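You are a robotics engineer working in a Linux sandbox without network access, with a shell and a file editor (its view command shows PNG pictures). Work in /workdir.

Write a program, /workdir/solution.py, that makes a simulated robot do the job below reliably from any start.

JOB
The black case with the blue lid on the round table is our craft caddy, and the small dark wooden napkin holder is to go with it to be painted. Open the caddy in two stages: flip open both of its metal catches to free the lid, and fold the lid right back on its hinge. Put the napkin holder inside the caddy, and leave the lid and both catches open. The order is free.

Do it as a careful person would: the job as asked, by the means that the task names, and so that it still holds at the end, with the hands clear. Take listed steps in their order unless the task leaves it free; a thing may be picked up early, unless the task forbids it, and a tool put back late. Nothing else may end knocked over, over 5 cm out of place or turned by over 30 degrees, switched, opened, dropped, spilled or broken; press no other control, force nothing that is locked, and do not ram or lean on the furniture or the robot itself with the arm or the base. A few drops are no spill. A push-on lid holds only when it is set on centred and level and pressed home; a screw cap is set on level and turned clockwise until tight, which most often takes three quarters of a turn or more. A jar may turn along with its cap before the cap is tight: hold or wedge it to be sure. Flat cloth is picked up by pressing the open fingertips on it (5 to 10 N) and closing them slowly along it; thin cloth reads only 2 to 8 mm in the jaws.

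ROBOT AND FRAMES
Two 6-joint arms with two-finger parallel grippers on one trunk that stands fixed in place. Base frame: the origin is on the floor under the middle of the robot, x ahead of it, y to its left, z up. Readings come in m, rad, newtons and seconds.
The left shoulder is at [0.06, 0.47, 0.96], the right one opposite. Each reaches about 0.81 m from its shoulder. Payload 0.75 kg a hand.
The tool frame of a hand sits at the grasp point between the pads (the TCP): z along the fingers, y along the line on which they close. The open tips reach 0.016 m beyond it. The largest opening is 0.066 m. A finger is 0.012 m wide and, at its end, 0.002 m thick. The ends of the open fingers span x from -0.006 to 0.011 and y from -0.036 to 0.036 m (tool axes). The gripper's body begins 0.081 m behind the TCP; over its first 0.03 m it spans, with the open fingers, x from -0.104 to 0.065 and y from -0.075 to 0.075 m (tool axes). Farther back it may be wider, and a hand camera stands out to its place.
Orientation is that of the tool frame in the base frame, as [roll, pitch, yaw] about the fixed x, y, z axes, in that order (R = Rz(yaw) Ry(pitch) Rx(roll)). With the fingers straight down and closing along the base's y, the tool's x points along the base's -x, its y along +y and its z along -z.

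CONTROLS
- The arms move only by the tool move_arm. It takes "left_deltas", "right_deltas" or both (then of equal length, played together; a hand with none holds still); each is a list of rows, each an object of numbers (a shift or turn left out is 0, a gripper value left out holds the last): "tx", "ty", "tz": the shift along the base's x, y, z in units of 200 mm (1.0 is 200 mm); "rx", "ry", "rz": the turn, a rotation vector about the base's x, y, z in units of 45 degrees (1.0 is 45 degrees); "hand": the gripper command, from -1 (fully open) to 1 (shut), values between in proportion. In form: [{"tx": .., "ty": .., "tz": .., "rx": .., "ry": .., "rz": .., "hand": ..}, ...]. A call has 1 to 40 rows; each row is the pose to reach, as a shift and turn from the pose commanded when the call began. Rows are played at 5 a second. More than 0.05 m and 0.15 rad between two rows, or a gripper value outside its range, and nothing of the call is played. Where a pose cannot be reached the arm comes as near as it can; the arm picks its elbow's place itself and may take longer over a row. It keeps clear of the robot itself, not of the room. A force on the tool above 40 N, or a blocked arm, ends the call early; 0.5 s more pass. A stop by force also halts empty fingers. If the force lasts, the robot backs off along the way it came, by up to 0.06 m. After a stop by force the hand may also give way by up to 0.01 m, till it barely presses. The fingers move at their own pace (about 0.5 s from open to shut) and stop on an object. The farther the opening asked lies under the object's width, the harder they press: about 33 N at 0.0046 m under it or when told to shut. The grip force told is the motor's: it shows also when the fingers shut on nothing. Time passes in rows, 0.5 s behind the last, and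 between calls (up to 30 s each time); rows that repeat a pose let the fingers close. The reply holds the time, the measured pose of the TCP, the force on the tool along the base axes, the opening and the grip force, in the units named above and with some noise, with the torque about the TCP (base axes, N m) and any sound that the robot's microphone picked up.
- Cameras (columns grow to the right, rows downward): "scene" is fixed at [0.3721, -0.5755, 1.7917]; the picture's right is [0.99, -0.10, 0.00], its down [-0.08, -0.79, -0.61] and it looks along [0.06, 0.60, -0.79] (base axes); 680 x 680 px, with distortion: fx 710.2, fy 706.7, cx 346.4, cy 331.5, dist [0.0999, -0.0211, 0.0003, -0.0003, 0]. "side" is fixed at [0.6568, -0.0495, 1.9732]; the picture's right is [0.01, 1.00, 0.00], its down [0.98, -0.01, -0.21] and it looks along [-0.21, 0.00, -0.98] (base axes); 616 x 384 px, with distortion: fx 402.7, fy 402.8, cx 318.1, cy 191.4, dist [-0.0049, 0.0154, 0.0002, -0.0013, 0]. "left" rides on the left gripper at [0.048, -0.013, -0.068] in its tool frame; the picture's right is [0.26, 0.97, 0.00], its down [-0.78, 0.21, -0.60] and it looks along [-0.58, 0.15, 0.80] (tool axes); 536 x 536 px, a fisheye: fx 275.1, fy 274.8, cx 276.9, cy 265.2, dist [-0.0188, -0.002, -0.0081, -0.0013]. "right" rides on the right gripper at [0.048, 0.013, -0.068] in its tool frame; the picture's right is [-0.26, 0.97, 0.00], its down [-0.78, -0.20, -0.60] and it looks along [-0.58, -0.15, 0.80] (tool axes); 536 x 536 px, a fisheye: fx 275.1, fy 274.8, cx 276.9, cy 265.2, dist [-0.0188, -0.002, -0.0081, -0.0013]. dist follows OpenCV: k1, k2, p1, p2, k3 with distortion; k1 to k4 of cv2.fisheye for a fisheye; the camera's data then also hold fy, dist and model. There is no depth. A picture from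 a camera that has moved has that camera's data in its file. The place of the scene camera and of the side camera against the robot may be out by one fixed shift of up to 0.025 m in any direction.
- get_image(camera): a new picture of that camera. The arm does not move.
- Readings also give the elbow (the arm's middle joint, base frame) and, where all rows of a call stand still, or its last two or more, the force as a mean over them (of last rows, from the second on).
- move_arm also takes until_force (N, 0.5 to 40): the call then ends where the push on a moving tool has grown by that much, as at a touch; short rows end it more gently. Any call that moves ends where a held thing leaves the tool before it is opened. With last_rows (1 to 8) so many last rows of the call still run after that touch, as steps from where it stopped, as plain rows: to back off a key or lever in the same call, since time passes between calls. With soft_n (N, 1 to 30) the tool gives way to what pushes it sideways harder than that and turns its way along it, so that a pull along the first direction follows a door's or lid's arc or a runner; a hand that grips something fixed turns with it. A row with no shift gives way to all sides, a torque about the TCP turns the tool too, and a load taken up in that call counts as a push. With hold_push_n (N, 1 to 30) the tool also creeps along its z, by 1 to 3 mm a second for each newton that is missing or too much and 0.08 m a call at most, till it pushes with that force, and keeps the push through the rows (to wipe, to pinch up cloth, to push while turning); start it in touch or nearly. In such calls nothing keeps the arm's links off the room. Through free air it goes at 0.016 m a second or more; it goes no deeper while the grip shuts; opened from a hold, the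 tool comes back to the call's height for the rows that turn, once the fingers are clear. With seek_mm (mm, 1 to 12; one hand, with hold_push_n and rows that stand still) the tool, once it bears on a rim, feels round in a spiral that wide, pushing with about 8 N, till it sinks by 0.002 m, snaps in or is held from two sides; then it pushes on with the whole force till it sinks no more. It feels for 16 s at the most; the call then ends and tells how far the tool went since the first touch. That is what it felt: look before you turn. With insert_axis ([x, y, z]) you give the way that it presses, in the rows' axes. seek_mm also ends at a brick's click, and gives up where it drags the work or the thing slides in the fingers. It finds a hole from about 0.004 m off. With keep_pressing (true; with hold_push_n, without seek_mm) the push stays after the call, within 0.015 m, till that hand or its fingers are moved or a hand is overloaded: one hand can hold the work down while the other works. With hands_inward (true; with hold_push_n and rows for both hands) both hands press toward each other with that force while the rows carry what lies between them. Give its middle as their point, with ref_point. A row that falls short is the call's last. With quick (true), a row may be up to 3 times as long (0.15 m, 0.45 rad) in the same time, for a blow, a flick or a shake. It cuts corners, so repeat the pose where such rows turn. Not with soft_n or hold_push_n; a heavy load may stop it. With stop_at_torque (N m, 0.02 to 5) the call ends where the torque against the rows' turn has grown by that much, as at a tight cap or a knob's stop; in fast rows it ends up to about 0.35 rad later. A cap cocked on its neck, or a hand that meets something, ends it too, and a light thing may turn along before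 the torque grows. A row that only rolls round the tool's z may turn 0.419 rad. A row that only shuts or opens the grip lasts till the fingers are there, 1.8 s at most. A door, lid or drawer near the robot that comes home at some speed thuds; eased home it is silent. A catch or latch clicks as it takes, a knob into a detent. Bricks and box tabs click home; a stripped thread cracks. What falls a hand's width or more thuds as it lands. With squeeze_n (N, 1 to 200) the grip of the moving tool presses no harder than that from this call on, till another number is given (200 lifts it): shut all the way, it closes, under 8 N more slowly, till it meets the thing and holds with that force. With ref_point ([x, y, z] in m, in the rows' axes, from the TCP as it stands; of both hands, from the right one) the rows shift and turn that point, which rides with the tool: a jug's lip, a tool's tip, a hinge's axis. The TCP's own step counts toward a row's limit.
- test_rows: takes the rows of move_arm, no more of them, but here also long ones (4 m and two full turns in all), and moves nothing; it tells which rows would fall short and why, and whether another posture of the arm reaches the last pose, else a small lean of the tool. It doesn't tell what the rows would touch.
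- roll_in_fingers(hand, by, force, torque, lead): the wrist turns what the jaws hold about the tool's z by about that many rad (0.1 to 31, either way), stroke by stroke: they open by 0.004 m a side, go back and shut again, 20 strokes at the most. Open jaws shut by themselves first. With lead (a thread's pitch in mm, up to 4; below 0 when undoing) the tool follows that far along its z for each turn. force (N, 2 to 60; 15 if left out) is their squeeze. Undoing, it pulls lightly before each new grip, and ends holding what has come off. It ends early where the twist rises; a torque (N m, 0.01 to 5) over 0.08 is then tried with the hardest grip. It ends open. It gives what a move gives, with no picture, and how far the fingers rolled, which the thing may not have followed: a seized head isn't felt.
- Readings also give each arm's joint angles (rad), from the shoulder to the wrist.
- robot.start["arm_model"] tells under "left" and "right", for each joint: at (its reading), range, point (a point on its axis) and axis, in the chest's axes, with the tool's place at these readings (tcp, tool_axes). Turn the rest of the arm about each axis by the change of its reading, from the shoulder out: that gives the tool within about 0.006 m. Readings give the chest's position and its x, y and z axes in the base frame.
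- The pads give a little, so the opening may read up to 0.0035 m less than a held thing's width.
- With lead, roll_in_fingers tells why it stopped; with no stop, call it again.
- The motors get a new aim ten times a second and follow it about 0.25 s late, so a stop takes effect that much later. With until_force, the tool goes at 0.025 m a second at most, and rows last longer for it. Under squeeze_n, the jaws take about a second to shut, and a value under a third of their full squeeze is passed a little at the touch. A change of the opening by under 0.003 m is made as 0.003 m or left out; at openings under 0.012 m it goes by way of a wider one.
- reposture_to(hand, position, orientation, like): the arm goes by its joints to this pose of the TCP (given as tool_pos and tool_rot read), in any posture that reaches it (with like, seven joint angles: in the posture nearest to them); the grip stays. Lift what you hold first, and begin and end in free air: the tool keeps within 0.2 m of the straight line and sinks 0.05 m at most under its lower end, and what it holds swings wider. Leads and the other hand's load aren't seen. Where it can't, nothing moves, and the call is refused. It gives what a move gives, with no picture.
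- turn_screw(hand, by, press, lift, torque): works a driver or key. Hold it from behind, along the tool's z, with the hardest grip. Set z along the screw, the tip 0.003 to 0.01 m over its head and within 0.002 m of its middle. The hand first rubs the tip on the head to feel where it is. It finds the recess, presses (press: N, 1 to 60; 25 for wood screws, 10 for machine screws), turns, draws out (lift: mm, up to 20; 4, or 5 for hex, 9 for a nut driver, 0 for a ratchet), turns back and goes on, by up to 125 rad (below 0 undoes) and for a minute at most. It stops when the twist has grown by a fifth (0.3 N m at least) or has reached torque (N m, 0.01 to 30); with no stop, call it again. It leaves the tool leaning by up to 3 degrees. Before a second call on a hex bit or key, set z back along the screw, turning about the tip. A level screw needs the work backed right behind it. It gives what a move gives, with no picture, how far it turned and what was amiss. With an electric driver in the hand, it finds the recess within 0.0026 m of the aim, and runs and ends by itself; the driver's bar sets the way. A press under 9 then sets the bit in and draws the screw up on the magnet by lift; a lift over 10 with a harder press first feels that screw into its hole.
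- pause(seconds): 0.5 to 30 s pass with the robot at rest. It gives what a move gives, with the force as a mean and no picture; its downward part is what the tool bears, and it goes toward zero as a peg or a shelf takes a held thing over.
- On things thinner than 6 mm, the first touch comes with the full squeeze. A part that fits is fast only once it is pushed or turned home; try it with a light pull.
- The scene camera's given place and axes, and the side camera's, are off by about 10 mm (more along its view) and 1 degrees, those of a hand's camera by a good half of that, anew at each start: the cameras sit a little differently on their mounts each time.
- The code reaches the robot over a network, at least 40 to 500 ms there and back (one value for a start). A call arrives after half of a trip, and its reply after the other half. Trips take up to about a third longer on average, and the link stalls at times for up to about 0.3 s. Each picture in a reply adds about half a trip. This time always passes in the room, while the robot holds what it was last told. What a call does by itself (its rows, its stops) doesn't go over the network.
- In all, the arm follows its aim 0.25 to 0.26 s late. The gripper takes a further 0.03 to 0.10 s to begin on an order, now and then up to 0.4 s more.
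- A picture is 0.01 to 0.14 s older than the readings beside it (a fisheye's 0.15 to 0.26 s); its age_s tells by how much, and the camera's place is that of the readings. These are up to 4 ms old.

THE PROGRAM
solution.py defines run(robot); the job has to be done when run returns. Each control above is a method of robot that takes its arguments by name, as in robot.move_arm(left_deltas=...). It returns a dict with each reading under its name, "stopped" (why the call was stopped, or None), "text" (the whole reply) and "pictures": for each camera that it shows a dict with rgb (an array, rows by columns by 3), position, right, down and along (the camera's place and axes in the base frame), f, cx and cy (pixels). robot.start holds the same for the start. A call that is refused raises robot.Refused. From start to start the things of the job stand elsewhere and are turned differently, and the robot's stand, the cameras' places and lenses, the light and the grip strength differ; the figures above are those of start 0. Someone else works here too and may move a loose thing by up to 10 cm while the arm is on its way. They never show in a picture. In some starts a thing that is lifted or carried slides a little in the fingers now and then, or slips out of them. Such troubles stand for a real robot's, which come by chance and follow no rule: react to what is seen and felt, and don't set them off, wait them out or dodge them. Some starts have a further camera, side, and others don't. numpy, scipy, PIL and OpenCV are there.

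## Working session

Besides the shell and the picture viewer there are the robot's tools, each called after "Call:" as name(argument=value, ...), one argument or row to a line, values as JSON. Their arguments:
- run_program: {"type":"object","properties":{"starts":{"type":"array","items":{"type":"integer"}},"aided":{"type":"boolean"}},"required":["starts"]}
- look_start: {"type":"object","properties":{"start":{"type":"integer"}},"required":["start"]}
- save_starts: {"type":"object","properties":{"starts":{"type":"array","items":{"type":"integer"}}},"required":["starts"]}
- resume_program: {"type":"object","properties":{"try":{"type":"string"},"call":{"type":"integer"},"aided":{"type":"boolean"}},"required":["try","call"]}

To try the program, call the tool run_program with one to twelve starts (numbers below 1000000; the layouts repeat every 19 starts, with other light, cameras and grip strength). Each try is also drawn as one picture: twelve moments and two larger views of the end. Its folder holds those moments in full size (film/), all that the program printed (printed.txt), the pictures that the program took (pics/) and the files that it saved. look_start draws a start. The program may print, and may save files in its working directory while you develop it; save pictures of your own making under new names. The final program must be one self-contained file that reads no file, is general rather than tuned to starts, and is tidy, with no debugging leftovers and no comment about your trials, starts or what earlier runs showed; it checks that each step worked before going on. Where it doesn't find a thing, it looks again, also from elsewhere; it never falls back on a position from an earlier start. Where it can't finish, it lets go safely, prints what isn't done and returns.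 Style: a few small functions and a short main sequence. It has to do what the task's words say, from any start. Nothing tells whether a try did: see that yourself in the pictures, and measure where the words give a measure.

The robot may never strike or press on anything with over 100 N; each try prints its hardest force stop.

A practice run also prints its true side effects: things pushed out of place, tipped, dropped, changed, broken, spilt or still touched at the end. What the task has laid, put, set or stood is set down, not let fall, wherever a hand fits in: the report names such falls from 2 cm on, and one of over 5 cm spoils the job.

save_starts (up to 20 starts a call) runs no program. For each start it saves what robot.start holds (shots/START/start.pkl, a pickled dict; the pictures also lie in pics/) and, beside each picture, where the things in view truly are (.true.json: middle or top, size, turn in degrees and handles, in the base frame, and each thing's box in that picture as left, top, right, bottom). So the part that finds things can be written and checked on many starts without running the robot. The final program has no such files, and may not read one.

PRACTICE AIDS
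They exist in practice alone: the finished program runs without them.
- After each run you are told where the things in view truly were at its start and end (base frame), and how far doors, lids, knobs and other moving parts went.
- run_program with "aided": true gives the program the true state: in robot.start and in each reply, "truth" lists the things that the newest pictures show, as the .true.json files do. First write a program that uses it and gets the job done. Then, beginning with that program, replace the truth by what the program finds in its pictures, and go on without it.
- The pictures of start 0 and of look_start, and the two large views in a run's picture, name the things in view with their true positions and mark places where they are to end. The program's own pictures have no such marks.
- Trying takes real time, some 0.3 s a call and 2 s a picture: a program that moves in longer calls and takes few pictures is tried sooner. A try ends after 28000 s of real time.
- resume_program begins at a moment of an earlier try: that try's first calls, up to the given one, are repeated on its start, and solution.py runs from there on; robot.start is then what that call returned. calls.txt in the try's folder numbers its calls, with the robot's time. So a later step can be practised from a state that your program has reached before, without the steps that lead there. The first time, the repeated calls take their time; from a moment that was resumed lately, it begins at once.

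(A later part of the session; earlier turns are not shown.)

View /workdir/view/sides.png

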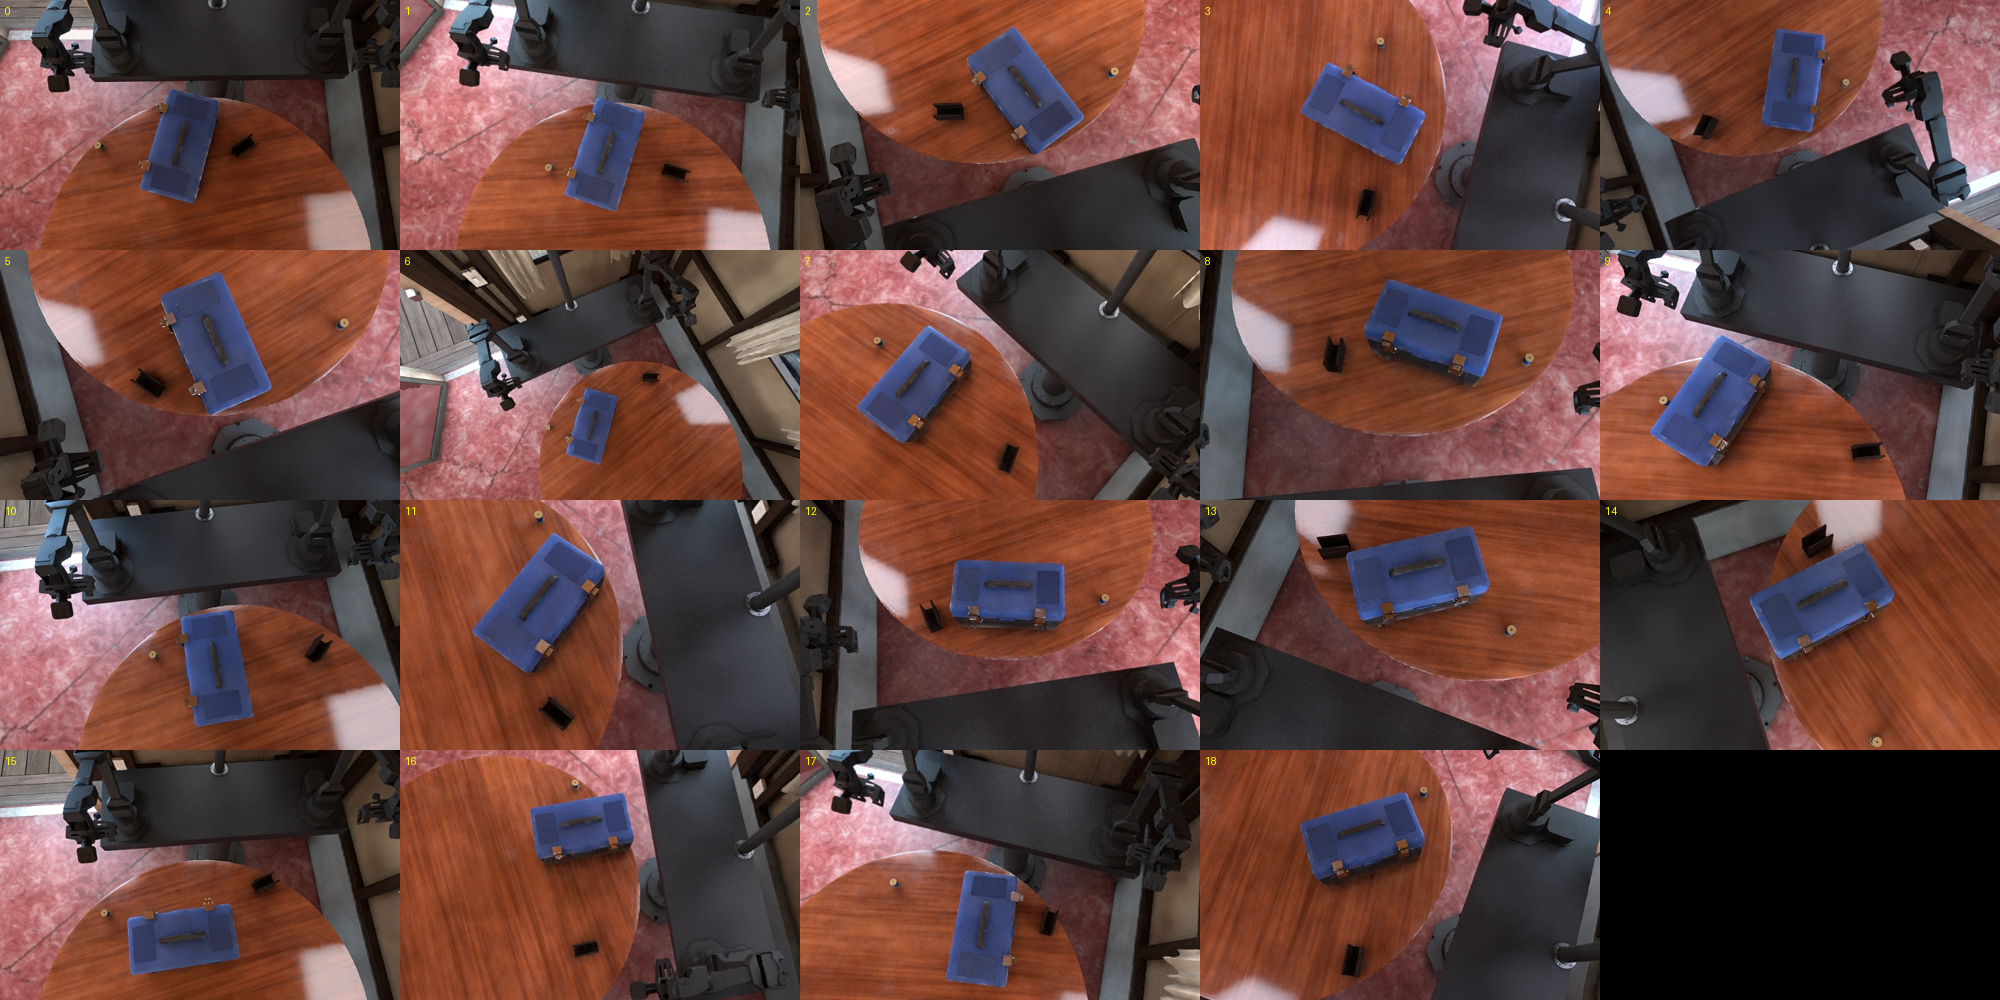

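View /workdir/view/catches.png

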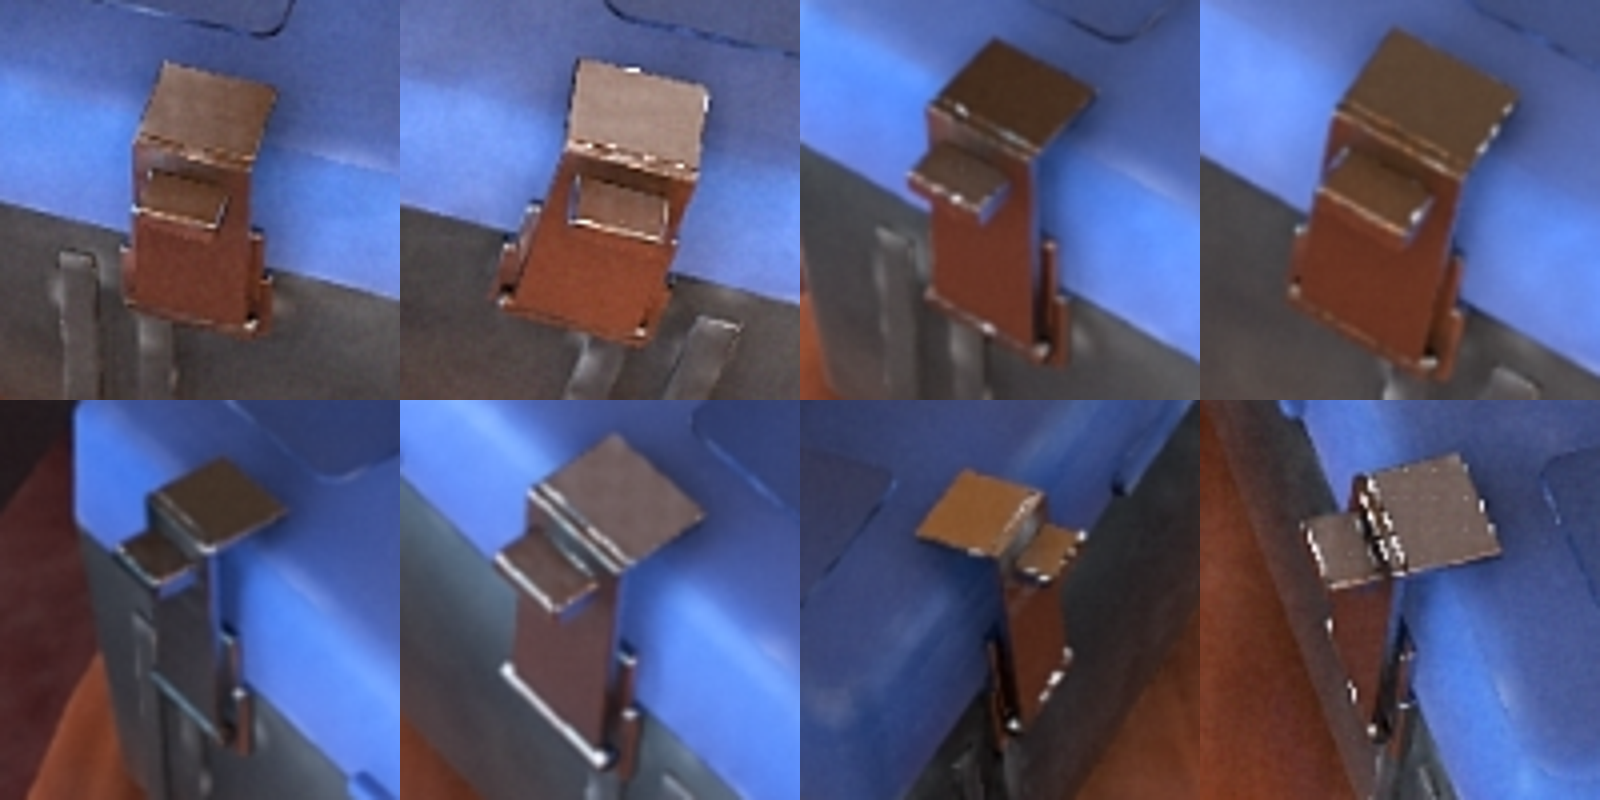

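```bash
mkdir -p /workdir/dev && cd /workdir/dev && cat > lib0.py <<'E'
import numpy as np, cv2, pickle, time
from scipy.spatial.transform import Rotation as Rot
np.set_printoptions(precision=4, suppress=True, linewidth=200)
UP=np.array([0,0,1.])
def unit(v):
    v=np.asarray(v,float); return v/np.linalg.norm(v)
def frame(z,xhint=None,yhint=None):
    z=unit(z)
    if yhint is not None:
        x=unit(np.cross(yhint,z)); y=np.cross(z,x)
    else:
        y=unit(np.cross(z,xhint)); x=np.cross(y,z)
    return np.column_stack([x,y,z])
class Arm:
    def __init__(s,robot,side):
        s.robot=robot; s.side=side; s.r=robot.start
        s.p,s.R=s.meas(); s.hand=-1
    def meas(s):
        return np.array(s.r[s.side+'_tool_pos']),Rot.from_euler('xyz',s.r[s.side+'_tool_rot']).as_matrix()
    def move(s,poses,hand=None,step=0.04,turn=0.13,hold=1,tag='',**kw):
        if hand is not None: s.hand=hand
        seq=[];p0,R0=s.p,s.R
        for p,R in poses:
            p=np.asarray(p,float); R=R0 if R is None else R
            w=Rot.from_matrix(R@R0.T).as_rotvec()
            n=int(max(1,np.ceil(np.linalg.norm(p-p0)/step),np.ceil(np.linalg.norm(w)/turn)))
            for i in range(1,n+1): seq.append((p0+(p-p0)*i/n,Rot.from_rotvec(w*i/n).as_matrix()@R0))
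            p0,R0=p,R
        seq+=[seq[-1]]*hold
        while seq:
            part,seq=seq[:40],seq[40:]
            rows=[]
            for p,R in part:
                d=(p-s.p)/0.2; w=Rot.from_matrix(R@s.R.T).as_rotvec()/(np.pi/4)
                rows.append(dict(tx=d[0],ty=d[1],tz=d[2],rx=w[0],ry=w[1],rz=w[2],hand=s.hand))
            rows=[{k:float(v) for k,v in r.items()} for r in rows]
            t=time.time()
            s.r=s.robot.move_arm(**{s.side+'_deltas':rows},**kw)
            s.p,s.R=part[-1]
            mp,mR=s.meas()
            print(tag,s.side,'t',s.r['time'],'cmd',s.p,'err',mp-s.p,'rot',np.degrees(Rot.from_matrix(mR@s.R.T).as_rotvec()).round(1),'F',s.r[s.side+'_ft_force'],'w',s.r[s.side+'_width'],'stop',s.r['stopped'],list(s.r.get('pictures',{})),'real %.1f'%(time.time()-t))
            for l in s.r['text'].split('\n'):
                if not l.startswith(('time','left_','right_','chest')): print('     >',l)
            if s.r['stopped']:
                s.p,s.R=mp,mR; break
        return s.r
def truth(r):
    t=r['truth']
    if isinstance(t,dict): t=t['things']
    return {x['name']:x for x in t}
def boxframe(T):
    a=np.array(T['left catch of the tool box']['pivot']);b=np.array(T['right catch of the tool box']['pivot'])
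    u=unit(b-a); v=np.cross(UP,u); c=(a+b)/2+0.112*v; c[2]=0.83
    return c,np.column_stack([u,v,UP])
CAM_ALONG=np.array([-0.58,0,0.8])
def lookpose(eye,target,uphint):
    # tool pose that puts the hand camera at eye, looking at target, tool x towards uphint
    F=frame(np.asarray(target)-eye,xhint=uphint)
    R=F@frame(CAM_ALONG,xhint=[1,0,0]).T
    return np.asarray(eye)-R@np.array([0.048,0,-0.068]),R
E
cat > e1.py <<'E'
def run(robot):
    print(robot.start.keys()); print(robot.start['truth'])
    T=truth(robot.start); c,B=boxframe(T)
    W=lambda *x:c+B@np.array(x)
    A=Arm(robot,'right')
    u,v=B[:,0],B[:,1]
    R=frame(-UP,xhint=-v)
    r=A.move([(W(-0.112,-0.17,0.28),R)],hold=3)
    print(r['text']); print(r.keys())
    for c_ in ['right','scene']:
        t=time.time(); x=robot.get_image(camera=c_); print(x.keys(),x['text'],time.time()-t)
    R=frame(-UP+0.3*v,xhint=-v)
    A.move([(W(-0.112,-0.17,0.2),R)],hold=3); robot.get_image(camera='right')
    R=frame(-UP+0.3*u,xhint=-u)
    A.move([(W(-0.18,-0.15,0.26),R),(W(-0.17,-0.15,0.21),R)],hold=3,hand=1); robot.get_image(camera='right'); robot.get_image(camera='scene')
    A.move([(W(-0.17,-0.16,0.17),R)],hold=3,hand=1); robot.get_image(camera='right'); robot.get_image(camera='scene');robot.get_image(camera='side')
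    R=frame(-UP+0.3*v,xhint=-v)
    A.move([(W(-0.05,-0.2,0.25),R),(W(-0.05,-0.13,0.21),R)],hold=3,hand=-1); robot.get_image(camera='right'); robot.get_image(camera='scene')
E
cat lib0.py e1.py > ../solution.py
```

```text
(no output)
```

Call:
run_program(
  starts=[10],
  aided=true,
)

```text
start 10: the program ran to its end; ended at 20 s after 15 calls; force stops 0; side effects: none; picture: runs/002_start10/film.png
truly, at the start (base frame, m): left catch of the tool box middle [0.45, -0.17, 0.987], turned to -0.0 degrees (shut 0.0, open 95.0); right catch of the tool box middle [0.674, -0.163, 0.987], turned to -0.0 degrees (shut 0.0, open 95.0); tool box lid middle [0.558, -0.056, 0.997], turned to -0.0 degrees (shut 0.0, open 105.0); napkin holder middle [0.529, 0.391, 0.867], turned -44.0 degrees; tool box middle [0.558, -0.055, 0.891], turned 2.0 degrees; blue reel of thread middle [0.468, -0.3, 0.85], turned 90.0 degrees
truly, at the end (base frame, m): left catch of the tool box middle [0.45, -0.17, 0.987], turned to -0.0 degrees (shut 0.0, open 95.0); right catch of the tool box middle [0.674, -0.163, 0.987], turned to -0.0 degrees (shut 0.0, open 95.0); tool box lid middle [0.558, -0.056, 0.997], turned to -0.0 degrees (shut 0.0, open 105.0); napkin holder middle [0.529, 0.391, 0.867], turned -44.0 degrees; tool box middle [0.558, -0.055, 0.891], turned 2.0 degrees; blue reel of thread middle [0.468, -0.3, 0.85], turned 90.0 degrees
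truly, parts that move: left catch of the tool box turns from 0 (shut) to 95 (open) degrees: -0 at the start, -0 to -0 on the way, -0 at the end; right catch of the tool box turns from 0 (shut) to 95 (open) degrees: -0 at the start, -0 to -0 on the way, -0 at the end; tool box lid turns from 0 (shut) to 105 (open) degrees: -0 at the start, -0 to -0 on the way, -0 at the end
0.0043] rot [ 0.2  0.7 -0.3] F [-22.7, -14.2, -16.1] w 0.066 stop None [] real 5.7
     > right joints allow a turn about the tool's z of: [4.014, -1.92]
time: 3.9
left_tool_pos: [0.3004, 0.4697, 1.1575]
left_tool_rot: [3.138, -0.007, -3.141]
left_ft_force: [-1.7, 0.9, -2.3]
left_mean force: [-1.1, 1.32, -2.18]
left_ft_torque: [-0.1, -0.39, -0.04]
left_width: 0.066
left_grip_force: 0.1
left_joint angles: [0.003, -0.337, 0.0, 1.587, -0.003, 1.899, 0.002]
left_elbow: [0.0169, 0.47, 1.263]
right_tool_pos: [0.451, -0.23, 1.1057]
right_tool_rot: [3.129, 0.004, -1.54]
right_ft_force: [-22.7, -14.2, -16.1]
right_mean force: [-21.09, -13.03, -15.44]
right_ft_torque: [0.25, -0.28, -0.03]
right_width: 0.066
right_grip_force: 0.0
right_joint angles: [0.546, 0.417, 0.0, 0.829, 0.009, 1.904, -1.052]
right_elbow: [0.2101, -0.3777, 1.2101]
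right joints allow a turn about the tool's z of: [4.014, -1.92]
chest position: [-0.0002, -0.0001, 0.9602]
chest axes: [[1.0, 0.0, 0.0], [0.0, 1.0, 0.0], [0.0, 0.0, 1.0]]
dict_keys(['stopped', 'text', 'time', 'left_tool_pos', 'left_tool_rot', 'left_ft_force', 'left_mean force', 'left_ft_torque', 'left_width', 'left_grip_force', 'left_joint angles', 'left_elbow', 'right_tool_pos', 'right_tool_rot', 'right_ft_force', 'right_mean force', 'right_ft_torque', 'right_width', 'right_grip_force', 'right_joint angles', 'right_elbow', "right joints allow a turn about the tool's z of", 'chest position', 'chest axes', 'truth', 'pictures'])
dict_keys(['stopped', 'text', 'taken', 'truth', 'pictures']) taken 1.7043604850769043
dict_keys(['stopped', 'text', 'taken', 'truth', 'pictures']) taken 1.764578104019165
 right t 6.5 cmd [ 0.4521 -0.229   1.03  ] err [ 0.0012  0.0023 -0.015 ] rot [-0.7  1.9  0.1] F [19.5, 10.1, 5.6] w 0.066 stop None [] real 2.6
     > right joints allow a turn about the tool's z of: [4.189, -1.745]
 right t 11.1 cmd [ 0.3935 -0.211   1.04  ] err [-0.0025  0.0013  0.002 ] rot [ 0.  -0.4  0.3] F [1.7, 1.6, 6.6] w 0.0 stop None [] real 5.7
     > right joints allow a turn about the tool's z of: [2.269, -3.665]
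 right t 13.4 cmd [ 0.3938 -0.221   1.    ] err [-0.0027  0.001   0.0005] rot [-0.2 -0.2  0.2] F [2.7, 5.5, 7.0] w 0.0 stop None [] real 2.3
     > right joints allow a turn about the tool's z of: [2.269, -3.84]
 right t 18.9 cmd [ 0.5127 -0.1868  1.04  ] err [-0.0024 -0.0018 -0.0058] rot [0.2 1.6 0. ] F [-24.0, -11.4, -8.9] w 0.066 stop None [] real 5.9
     > right joints allow a turn about the tool's z of: [4.189, -1.92]
```

```bash
cd /workdir; ls runs/002_start10 runs/002_start10/*/; cat runs/002_start10/calls.txt | cut -c1-150; head -c 1500 runs/002_start10/printed.txt; cat > dev/mont.py <<'E'
import sys
from PIL import Image, ImageDraw
out,cols,size=sys.argv[1],int(sys.argv[2]),int(sys.argv[3]); fs=sys.argv[4:]
rows=(len(fs)+cols-1)//cols
W=Image.new('RGB',(cols*size,rows*size))
for i,f in enumerate(fs):
    im=Image.open(f).convert('RGB'); k=size/max(im.size); im=im.resize((int(im.width*k),int(im.height*k)),Image.BICUBIC)
    ImageDraw.Draw(im).text((3,3),'/'.join(f.split('/')[-3::2]),fill='yellow'); W.paste(im,(size*(i%cols),size*(i//cols)))
W.save(out)
E
python3 dev/mont.py view/a.png 3 620 runs/002_start10/pics/*_right.png;  python3 dev/mont.py view/b.png 2 900 $(ls runs/002_start10/pics/*_scene.png | tail -4)
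```

```text
runs/002_start10:
calls.txt
film
film.png
pics
printed.txt
solution.py

runs/002_start10/film/:
00_0s.png
01_4s.png
02_4s.png
03_11s.png
04_12s.png
05_12s.png
06_14s.png
07_14s.png
08_19s.png
09_19s.png
10_19s.png
11_20s.png

runs/002_start10/pics/:
000_left.json
000_left.png
000_right.json
000_right.png
000_scene.json
000_scene.png
000_side.json
000_side.png
002_right.json
002_right.png
003_scene.json
003_scene.png
005_right.json
005_right.png
008_right.json
008_right.png
009_scene.json
009_scene.png
011_right.json
011_right.png
012_scene.json
012_scene.png
013_side.json
013_side.png
015_right.json
015_right.png
017_scene.json
017_scene.png
1 3.9 s move_arm
2 4.0 s get_image
3 4.4 s get_image
4 6.5 s move_arm
5 6.7 s get_image
6 11.1 s move_arm
7 11.3 s get_image
8 11.6 s get_image
9 13.4 s move_arm
10 13.7 s get_image
11 14.0 s get_image
12 14.3 s get_image
13 18.9 s move_arm
14 19.1 s get_image
15 19.4 s get_image
dict_keys(['stopped', 'text', 'time', 'left_tool_pos', 'left_tool_rot', 'left_ft_force', 'left_ft_torque', 'left_width', 'left_grip_force', 'left_joint angles', 'left_elbow', 'right_tool_pos', 'right_tool_rot', 'right_ft_force', 'right_ft_torque', 'right_width', 'right_grip_force', 'right_joint angles', 'right_elbow', 'chest position', 'chest axes', 'truth', 'pictures', 'arm_model'])
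[{'name': 'left catch of the tool box', 'centre': [0.45, -0.17, 0.987], 'handles': [[0.45, -0.183, 1.003]], 'moves': 'turns', 'axis': [1.0, 0.03, 0.0], 'pivot': [0.45, -0.171, 0.934], 'now': -0.0, 'shut_open': [0.0, 95.0]}, {'name': 'right catch of the tool box', 'centre': [0.674, -0.163, 0.987], 'handles': [[0.674, -0.175, 1.003]], 'moves': 'turns', 'axis': [1.0, 0.03, 0.0], 'pivot': [0.674, -0.163, 0.934], 'now': -0.0, 'shut_open': [0.0, 95.0]}, {'name': 'tool box lid', 'centre': [0.558, -0.056, 0.997], 'handles': [[0.562, -0.162, 0.96]], 'moves': 'turns', 'axis': [-1.0, -0.03, 0.0], 'pivot': [0.554, 0.051, 0.954], 'now': -0.0, 'shut_open': [0.0, 105.0]}, {'name': 'napkin holder', 'centre': [0.529, 0.391, 0.867], 'size': [0.1, 0.05, 0.075], 'yaw': -44.0, 'tilt': 0, 'foot_top_z': [0.83, 0.905]}, {'name': 'tool box', 'centre': [0.558, -0.055, 0.891], 'size': [0.4, 0.208, 0.123], 'yaw': 2.0, 'tilt': 0, 'foot_top_z': [0.83, 0.953]}, {'name': 'blue reel of thread', 'centre': [0.468, -0.3, 0.85], 'size': [0.03, 0.029, 0.04], 'yaw': 90.0, 'tilt': 0, 'foot_top_z': [0.83, 0.87]}]
 right t 3.9 cmd [ 0.45
```

View /workdir/view/a.png

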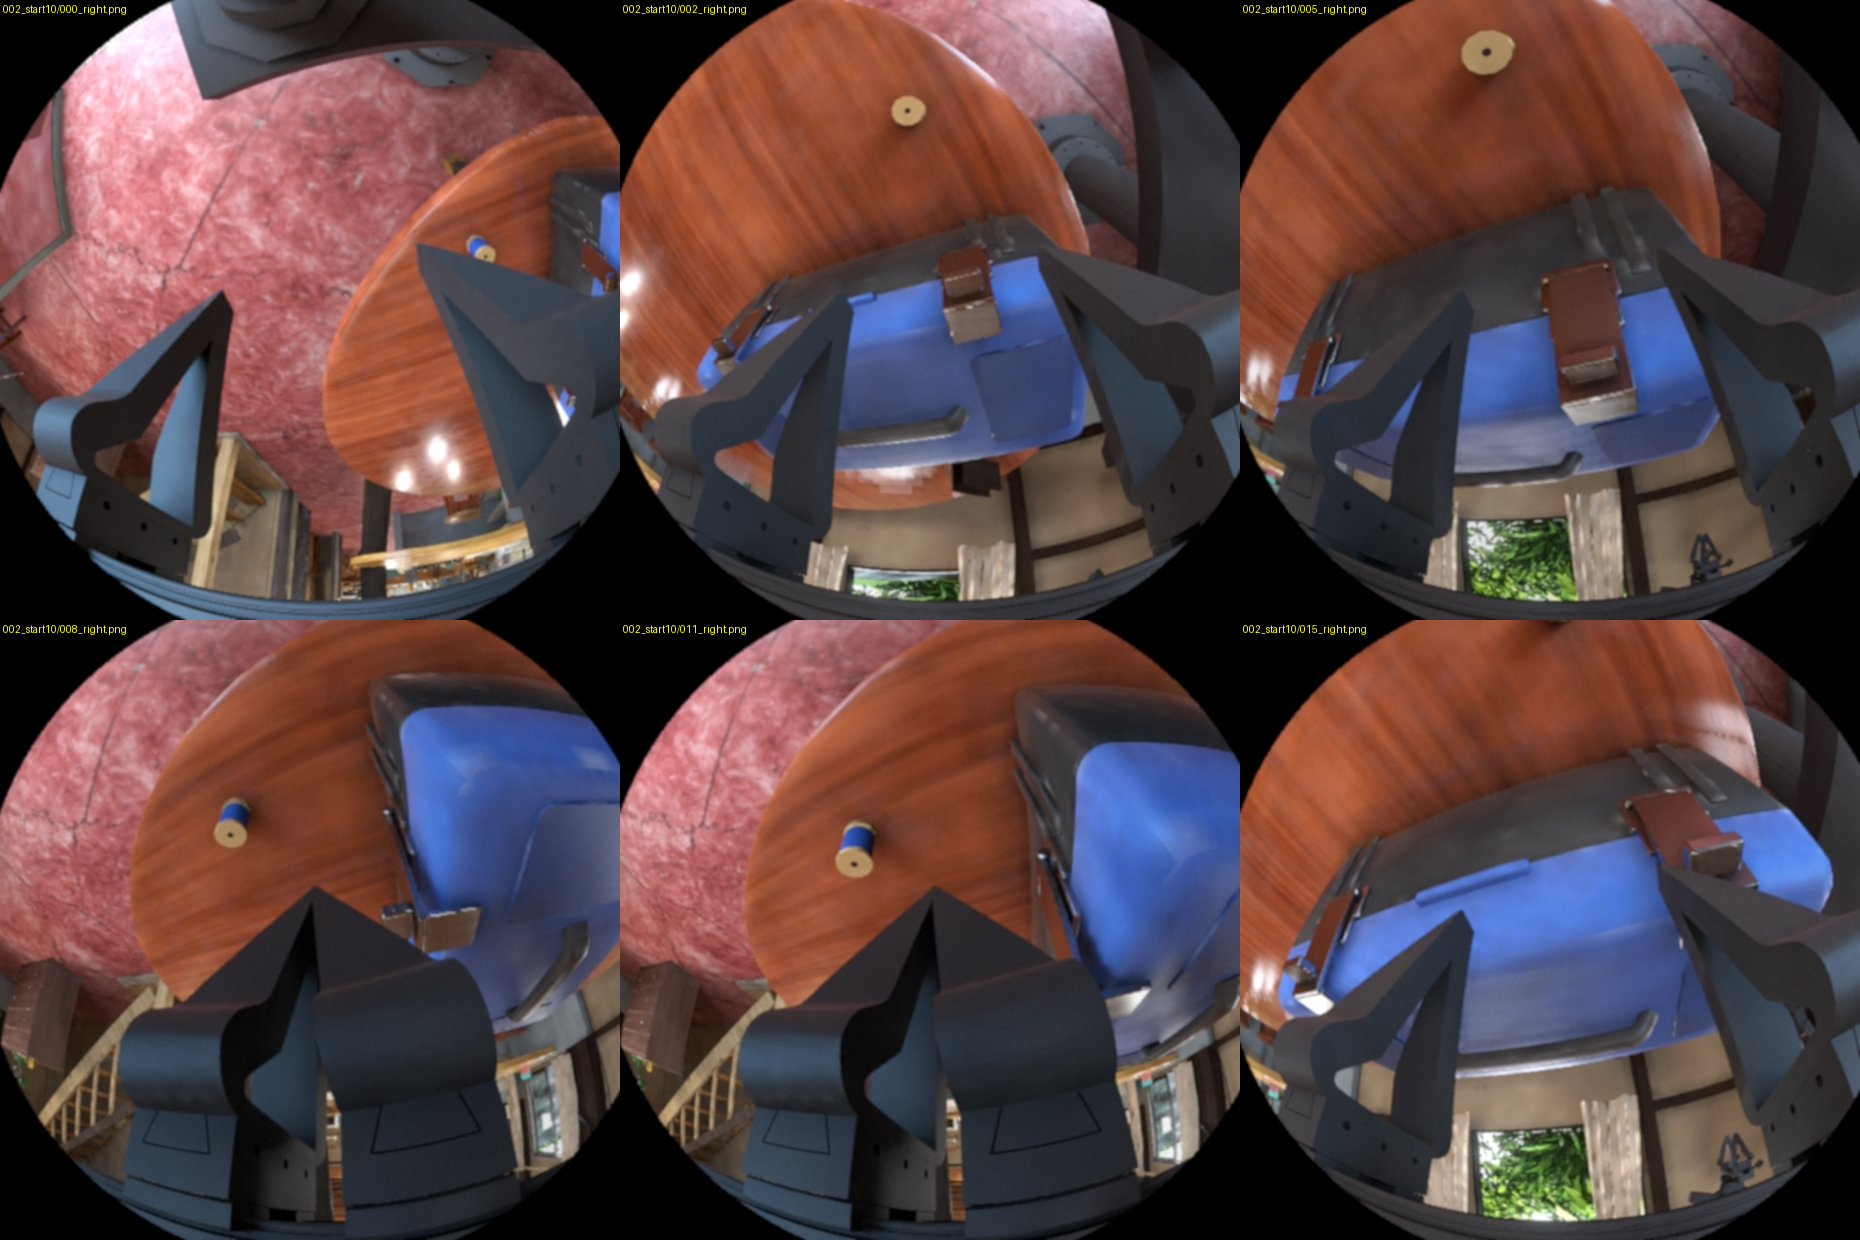

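View /workdir/view/b.png

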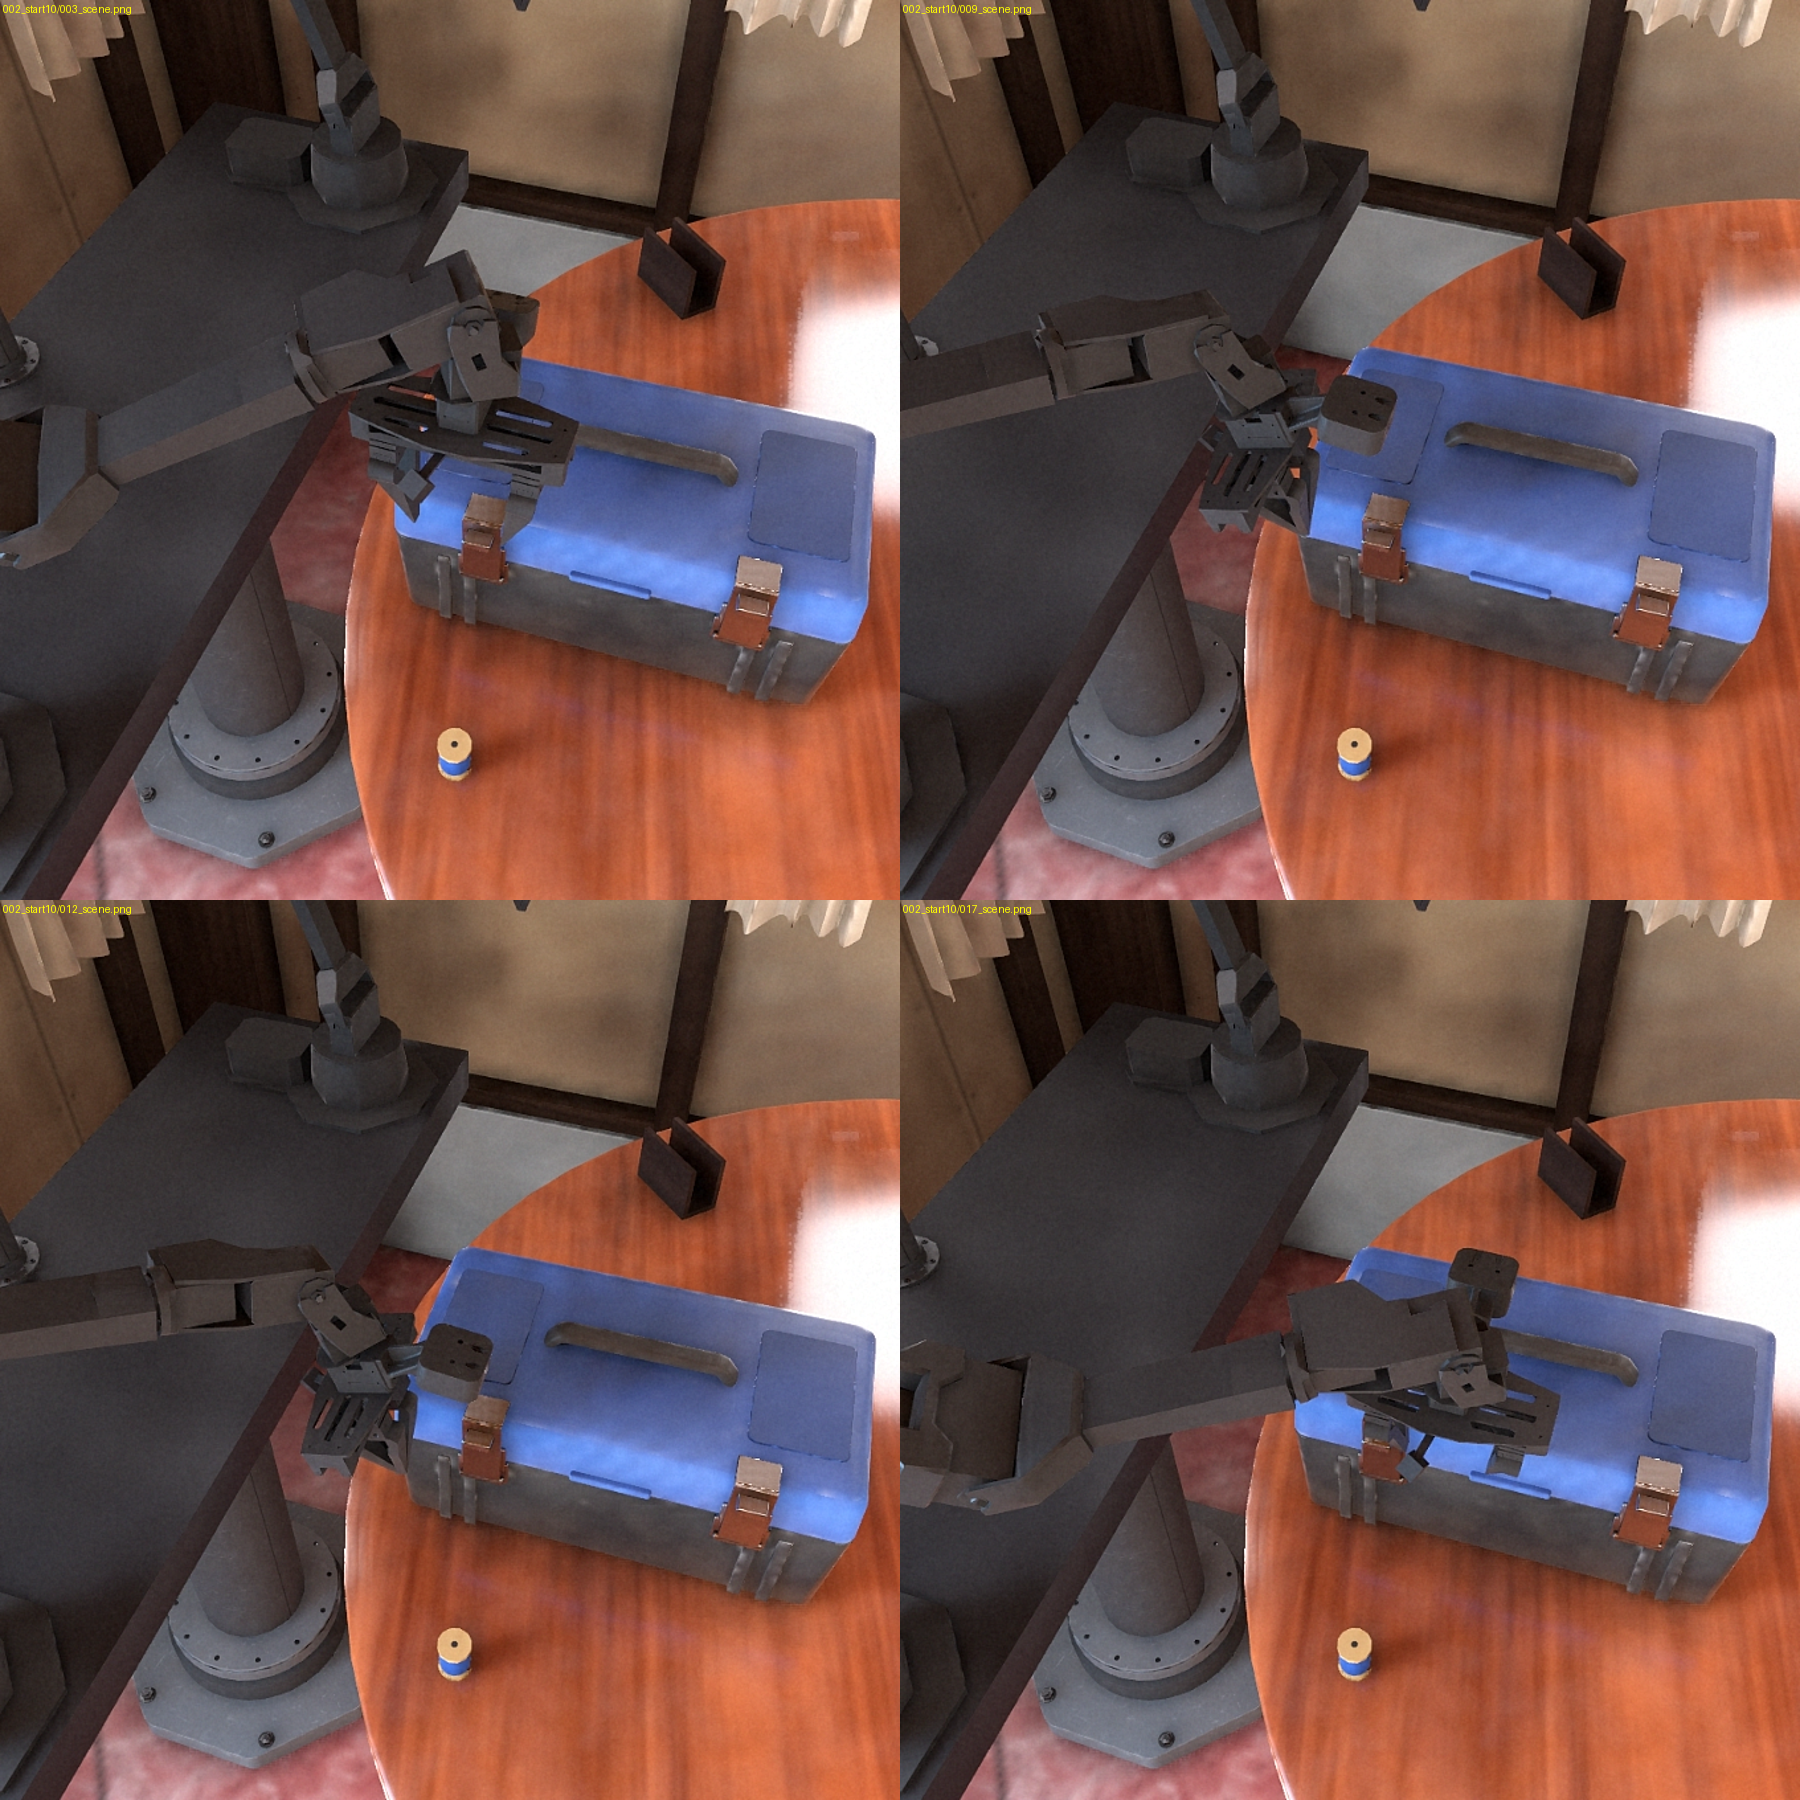

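```bash
cd /workdir/dev && cat > vis0.py <<'E'
import numpy as np, cv2, json, pickle, glob
from PIL import Image
from scipy.spatial.transform import Rotation as Rot
from scipy.optimize import least_squares
np.set_printoptions(precision=4, suppress=True, linewidth=200)
def loadpic(f):
    d=json.load(open(f[:-4]+'.json')); d={k:(np.array(v) if isinstance(v,list) else v) for k,v in d.items()}
    d['rgb']=np.array(Image.open(f).convert('RGB')); return d
def camR(p):
    M=np.column_stack([p['right'],p['down'],p['along']]); U,_,V=np.linalg.svd(M); return U@V
def proj(p,X):
    X=np.atleast_2d(X); k=p['dist']
    if p['model']=='fisheye':
        r=np.hypot(X[:,0],X[:,1])+1e-12; t=np.arctan2(r,X[:,2]); t2=t*t
        s=t*(1+t2*(k[0]+t2*(k[1]+t2*(k[2]+t2*k[3]))))/r; x,y=X[:,0]*s,X[:,1]*s
    else:
        a,b=X[:,0]/X[:,2],X[:,1]/X[:,2]; r2=a*a+b*b; s=1+r2*(k[0]+r2*(k[1]+r2*k[4]))
        x=a*s+2*k[2]*a*b+k[3]*(r2+2*a*a); y=b*s+k[2]*(r2+2*b*b)+2*k[3]*a*b
    return np.column_stack([p['f']*x+p['cx'],p['fy']*y+p['cy']])
def things(s):
    T={}
    for f in glob.glob(f'/workdir/shots/{s}/pics/*.true.json'):
        for t in json.load(open(f))['things']: T[t['name']]=t
    return T
def boxframe(T):
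    a=np.array(T['left catch of the tool box']['pivot']);b=np.array(T['right catch of the tool box']['pivot'])
    u=(b-a)/np.linalg.norm(b-a); v=np.cross([0,0,1],u); c=(a+b)/2+0.112*v; c[2]=0.83
    return c,np.column_stack([u,v,[0,0,1]])
def zoom(f,x0,y0,x1,y1,k,out,step=10):
    im=np.array(Image.open(f).convert('RGB'))[y0:y1,x0:x1].astype(float)
    im=(255*(im/255)**0.75).astype(np.uint8)
    im=cv2.resize(im,None,fx=k,fy=k,interpolation=cv2.INTER_CUBIC)
    for x in range(-(-x0//step)*step,x1,step):
        X=int((x-x0+.5)*k); cv2.line(im,(X,0),(X,8),(255,255,0)); cv2.putText(im,str(x),(X-12,20),0,0.4,(255,255,0))
        for y in range(-(-y0//step)*step,y1,step): cv2.circle(im,(X,int((y-y0+.5)*k)),1,(0,255,0),-1)
    for y in range(-(-y0//step)*step,y1,step):
        Y=int((y-y0+.5)*k); cv2.putText(im,str(y),(2,Y+4),0,0.4,(255,255,0))
    Image.fromarray(im).save(out)
E
python3 -c "
from vis0 import *
A=[]
for s in range(19):
    T=things(s); c,B=boxframe(T)
    l=T['left catch of the tool box'];r=T['right catch of the tool box'];d=T['tool box lid']
    A.append([B.T@(np.array(x)-c) for x in (l['pivot'],r['pivot'],l['centre'],l['handles'][0],d['centre'],d['pivot'],d['handles'][0],T['tool box']['centre'])])
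print(np.mean(A,0))
for f in ['000_right','002_right']:
    print(open('../runs/002_start10/pics/'+f+'.json').read())
for s in range(19):
    st=pickle.load(open(f'../shots/{s}/start.pkl','rb'))
    for h in ['left','right']:
        p=st['pictures'][h]; R=Rot.from_euler('xyz',st[h+'_tool_rot']).as_matrix()
        print(s,h,R.T@(p['position']-st[h+'_tool_pos']),R.T@p['along'],R.T@p['right'],p['f'],p['cx'],p['cy'],p['rgb'].shape) if s<8 else 0
zoom('../runs/002_start10/pics/008_right.png',300,130,536,380,6,'../view/a.png')
zoom('../runs/002_start10/pics/005_right.png',200,180,420,430,6,'../view/b.png')
"
```

```text
[[-0.1119 -0.112   0.104 ]
 [ 0.1119 -0.112   0.104 ]
 [-0.1121 -0.1116  0.157 ]
 [-0.112  -0.124   0.173 ]
 [ 0.     -0.0012  0.167 ]
 [ 0.0001  0.106   0.124 ]
 [-0.     -0.1071  0.13  ]
 [-0.     -0.0001  0.061 ]]
{"position": [0.2533, -0.4572, 1.2254], "right": [0.2557, 0.9668, 0.0006], "down": [0.7806, -0.2068, 0.5898], "along": [0.5702, -0.1503, -0.8076], "f": 275.1, "cx": 276.9, "cy": 265.2, "fy": 274.8, "dist": [-0.0188, -0.002, -0.0081, -0.0013], "model": "fisheye", "age_s": 0.196}
{"position": [0.4409, -0.2781, 1.1732], "right": [-0.9741, 0.2258, 0.0125], "down": [0.1883, 0.7794, 0.5976], "along": [0.1251, 0.5845, -0.8018], "f": 275.1, "cx": 276.9, "cy": 265.2, "fy": 274.8, "dist": [-0.0188, -0.002, -0.0081, -0.0013], "model": "fisheye", "age_s": 0.215}
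0 left [ 0.0489 -0.0129 -0.0657] [-0.5777  0.1524  0.8019] [0.2553 0.9668 0.0003] 275.1 276.9 265.2 (536, 536, 3)
0 right [ 0.0476  0.0125 -0.0677] [-0.578  -0.1524  0.8018] [-0.2557  0.9668 -0.0005] 275.1 276.9 265.2 (536, 536, 3)
1 left [ 0.0488 -0.013  -0.0657] [-0.5773  0.1544  0.8018] [ 0.2562  0.9666 -0.0016] 275.1 276.9 265.2 (536, 536, 3)
1 right [ 0.0477  0.0125 -0.0677] [-0.577  -0.1508  0.8027] [-0.2553  0.9669 -0.0018] 275.1 276.9 265.2 (536, 536, 3)
2 left [ 0.0485 -0.0131 -0.0658] [-0.5757  0.1542  0.803 ] [ 0.2583  0.966  -0.0003] 275.1 276.9 265.2 (536, 536, 3)
2 right [ 0.0476  0.0123 -0.0678] [-0.577  -0.1521  0.8024] [-0.2544  0.9671  0.0003] 275.1 276.9 265.2 (536, 536, 3)
3 left [ 0.0488 -0.0129 -0.0657] [-0.5775  0.1516  0.8022] [0.2554 0.9668 0.0011] 275.1 276.9 265.2 (536, 536, 3)
3 right [ 0.0487  0.0127 -0.0668] [-0.5759 -0.1537  0.8029] [-0.2579  0.9662 -0.0001] 275.1 276.9 265.2 (536, 536, 3)
4 left [ 0.0486 -0.0134 -0.0656] [-0.5775  0.1546  0.8017] [ 0.2577  0.9662 -0.0006] 275.1 276.9 265.2 (536, 536, 3)
4 right [ 0.0476  0.0127 -0.0676] [-0.5778 -0.1507  0.8022] [-0.2544  0.9671 -0.0015] 275.1 276.9 265.2 (536, 536, 3)
5 left [ 0.0489 -0.0128 -0.0659] [-0.5761  0.1541  0.8027] [0.2586 0.9659 0.0002] 275.1 276.9 265.2 (536, 536, 3)
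5 right [ 0.0474  0.0125 -0.0676] [-0.5763 -0.1514  0.8031] [-0.2537  0.9673  0.0003] 275.1 276.9 265.2 (536, 536, 3)
6 left [ 0.0484 -0.0126 -0.0659] [-0.5783  0.1507  0.8018] [0.2537 0.9673 0.0012] 275.1 276.9 265.2 (536, 536, 3)
6 right [ 0.0477  0.0124 -0.0677] [-0.5783 -0.1551  0.801 ] [-0.2585  0.966   0.0005] 275.1 276.9 265.2 (536, 536, 3)
7 left [ 0.0487 -0.013  -0.0656] [-0.5769  0.1528  0.8024] [0.2571 0.9664 0.0009] 275.1 276.9 265.2 (536, 536, 3)
7 right [ 0.0472  0.0122 -0.0677] [-0.5775 -0.1538  0.8018] [-0.2566  0.9665  0.0007] 275.1 276.9 265.2 (536, 536, 3)
```

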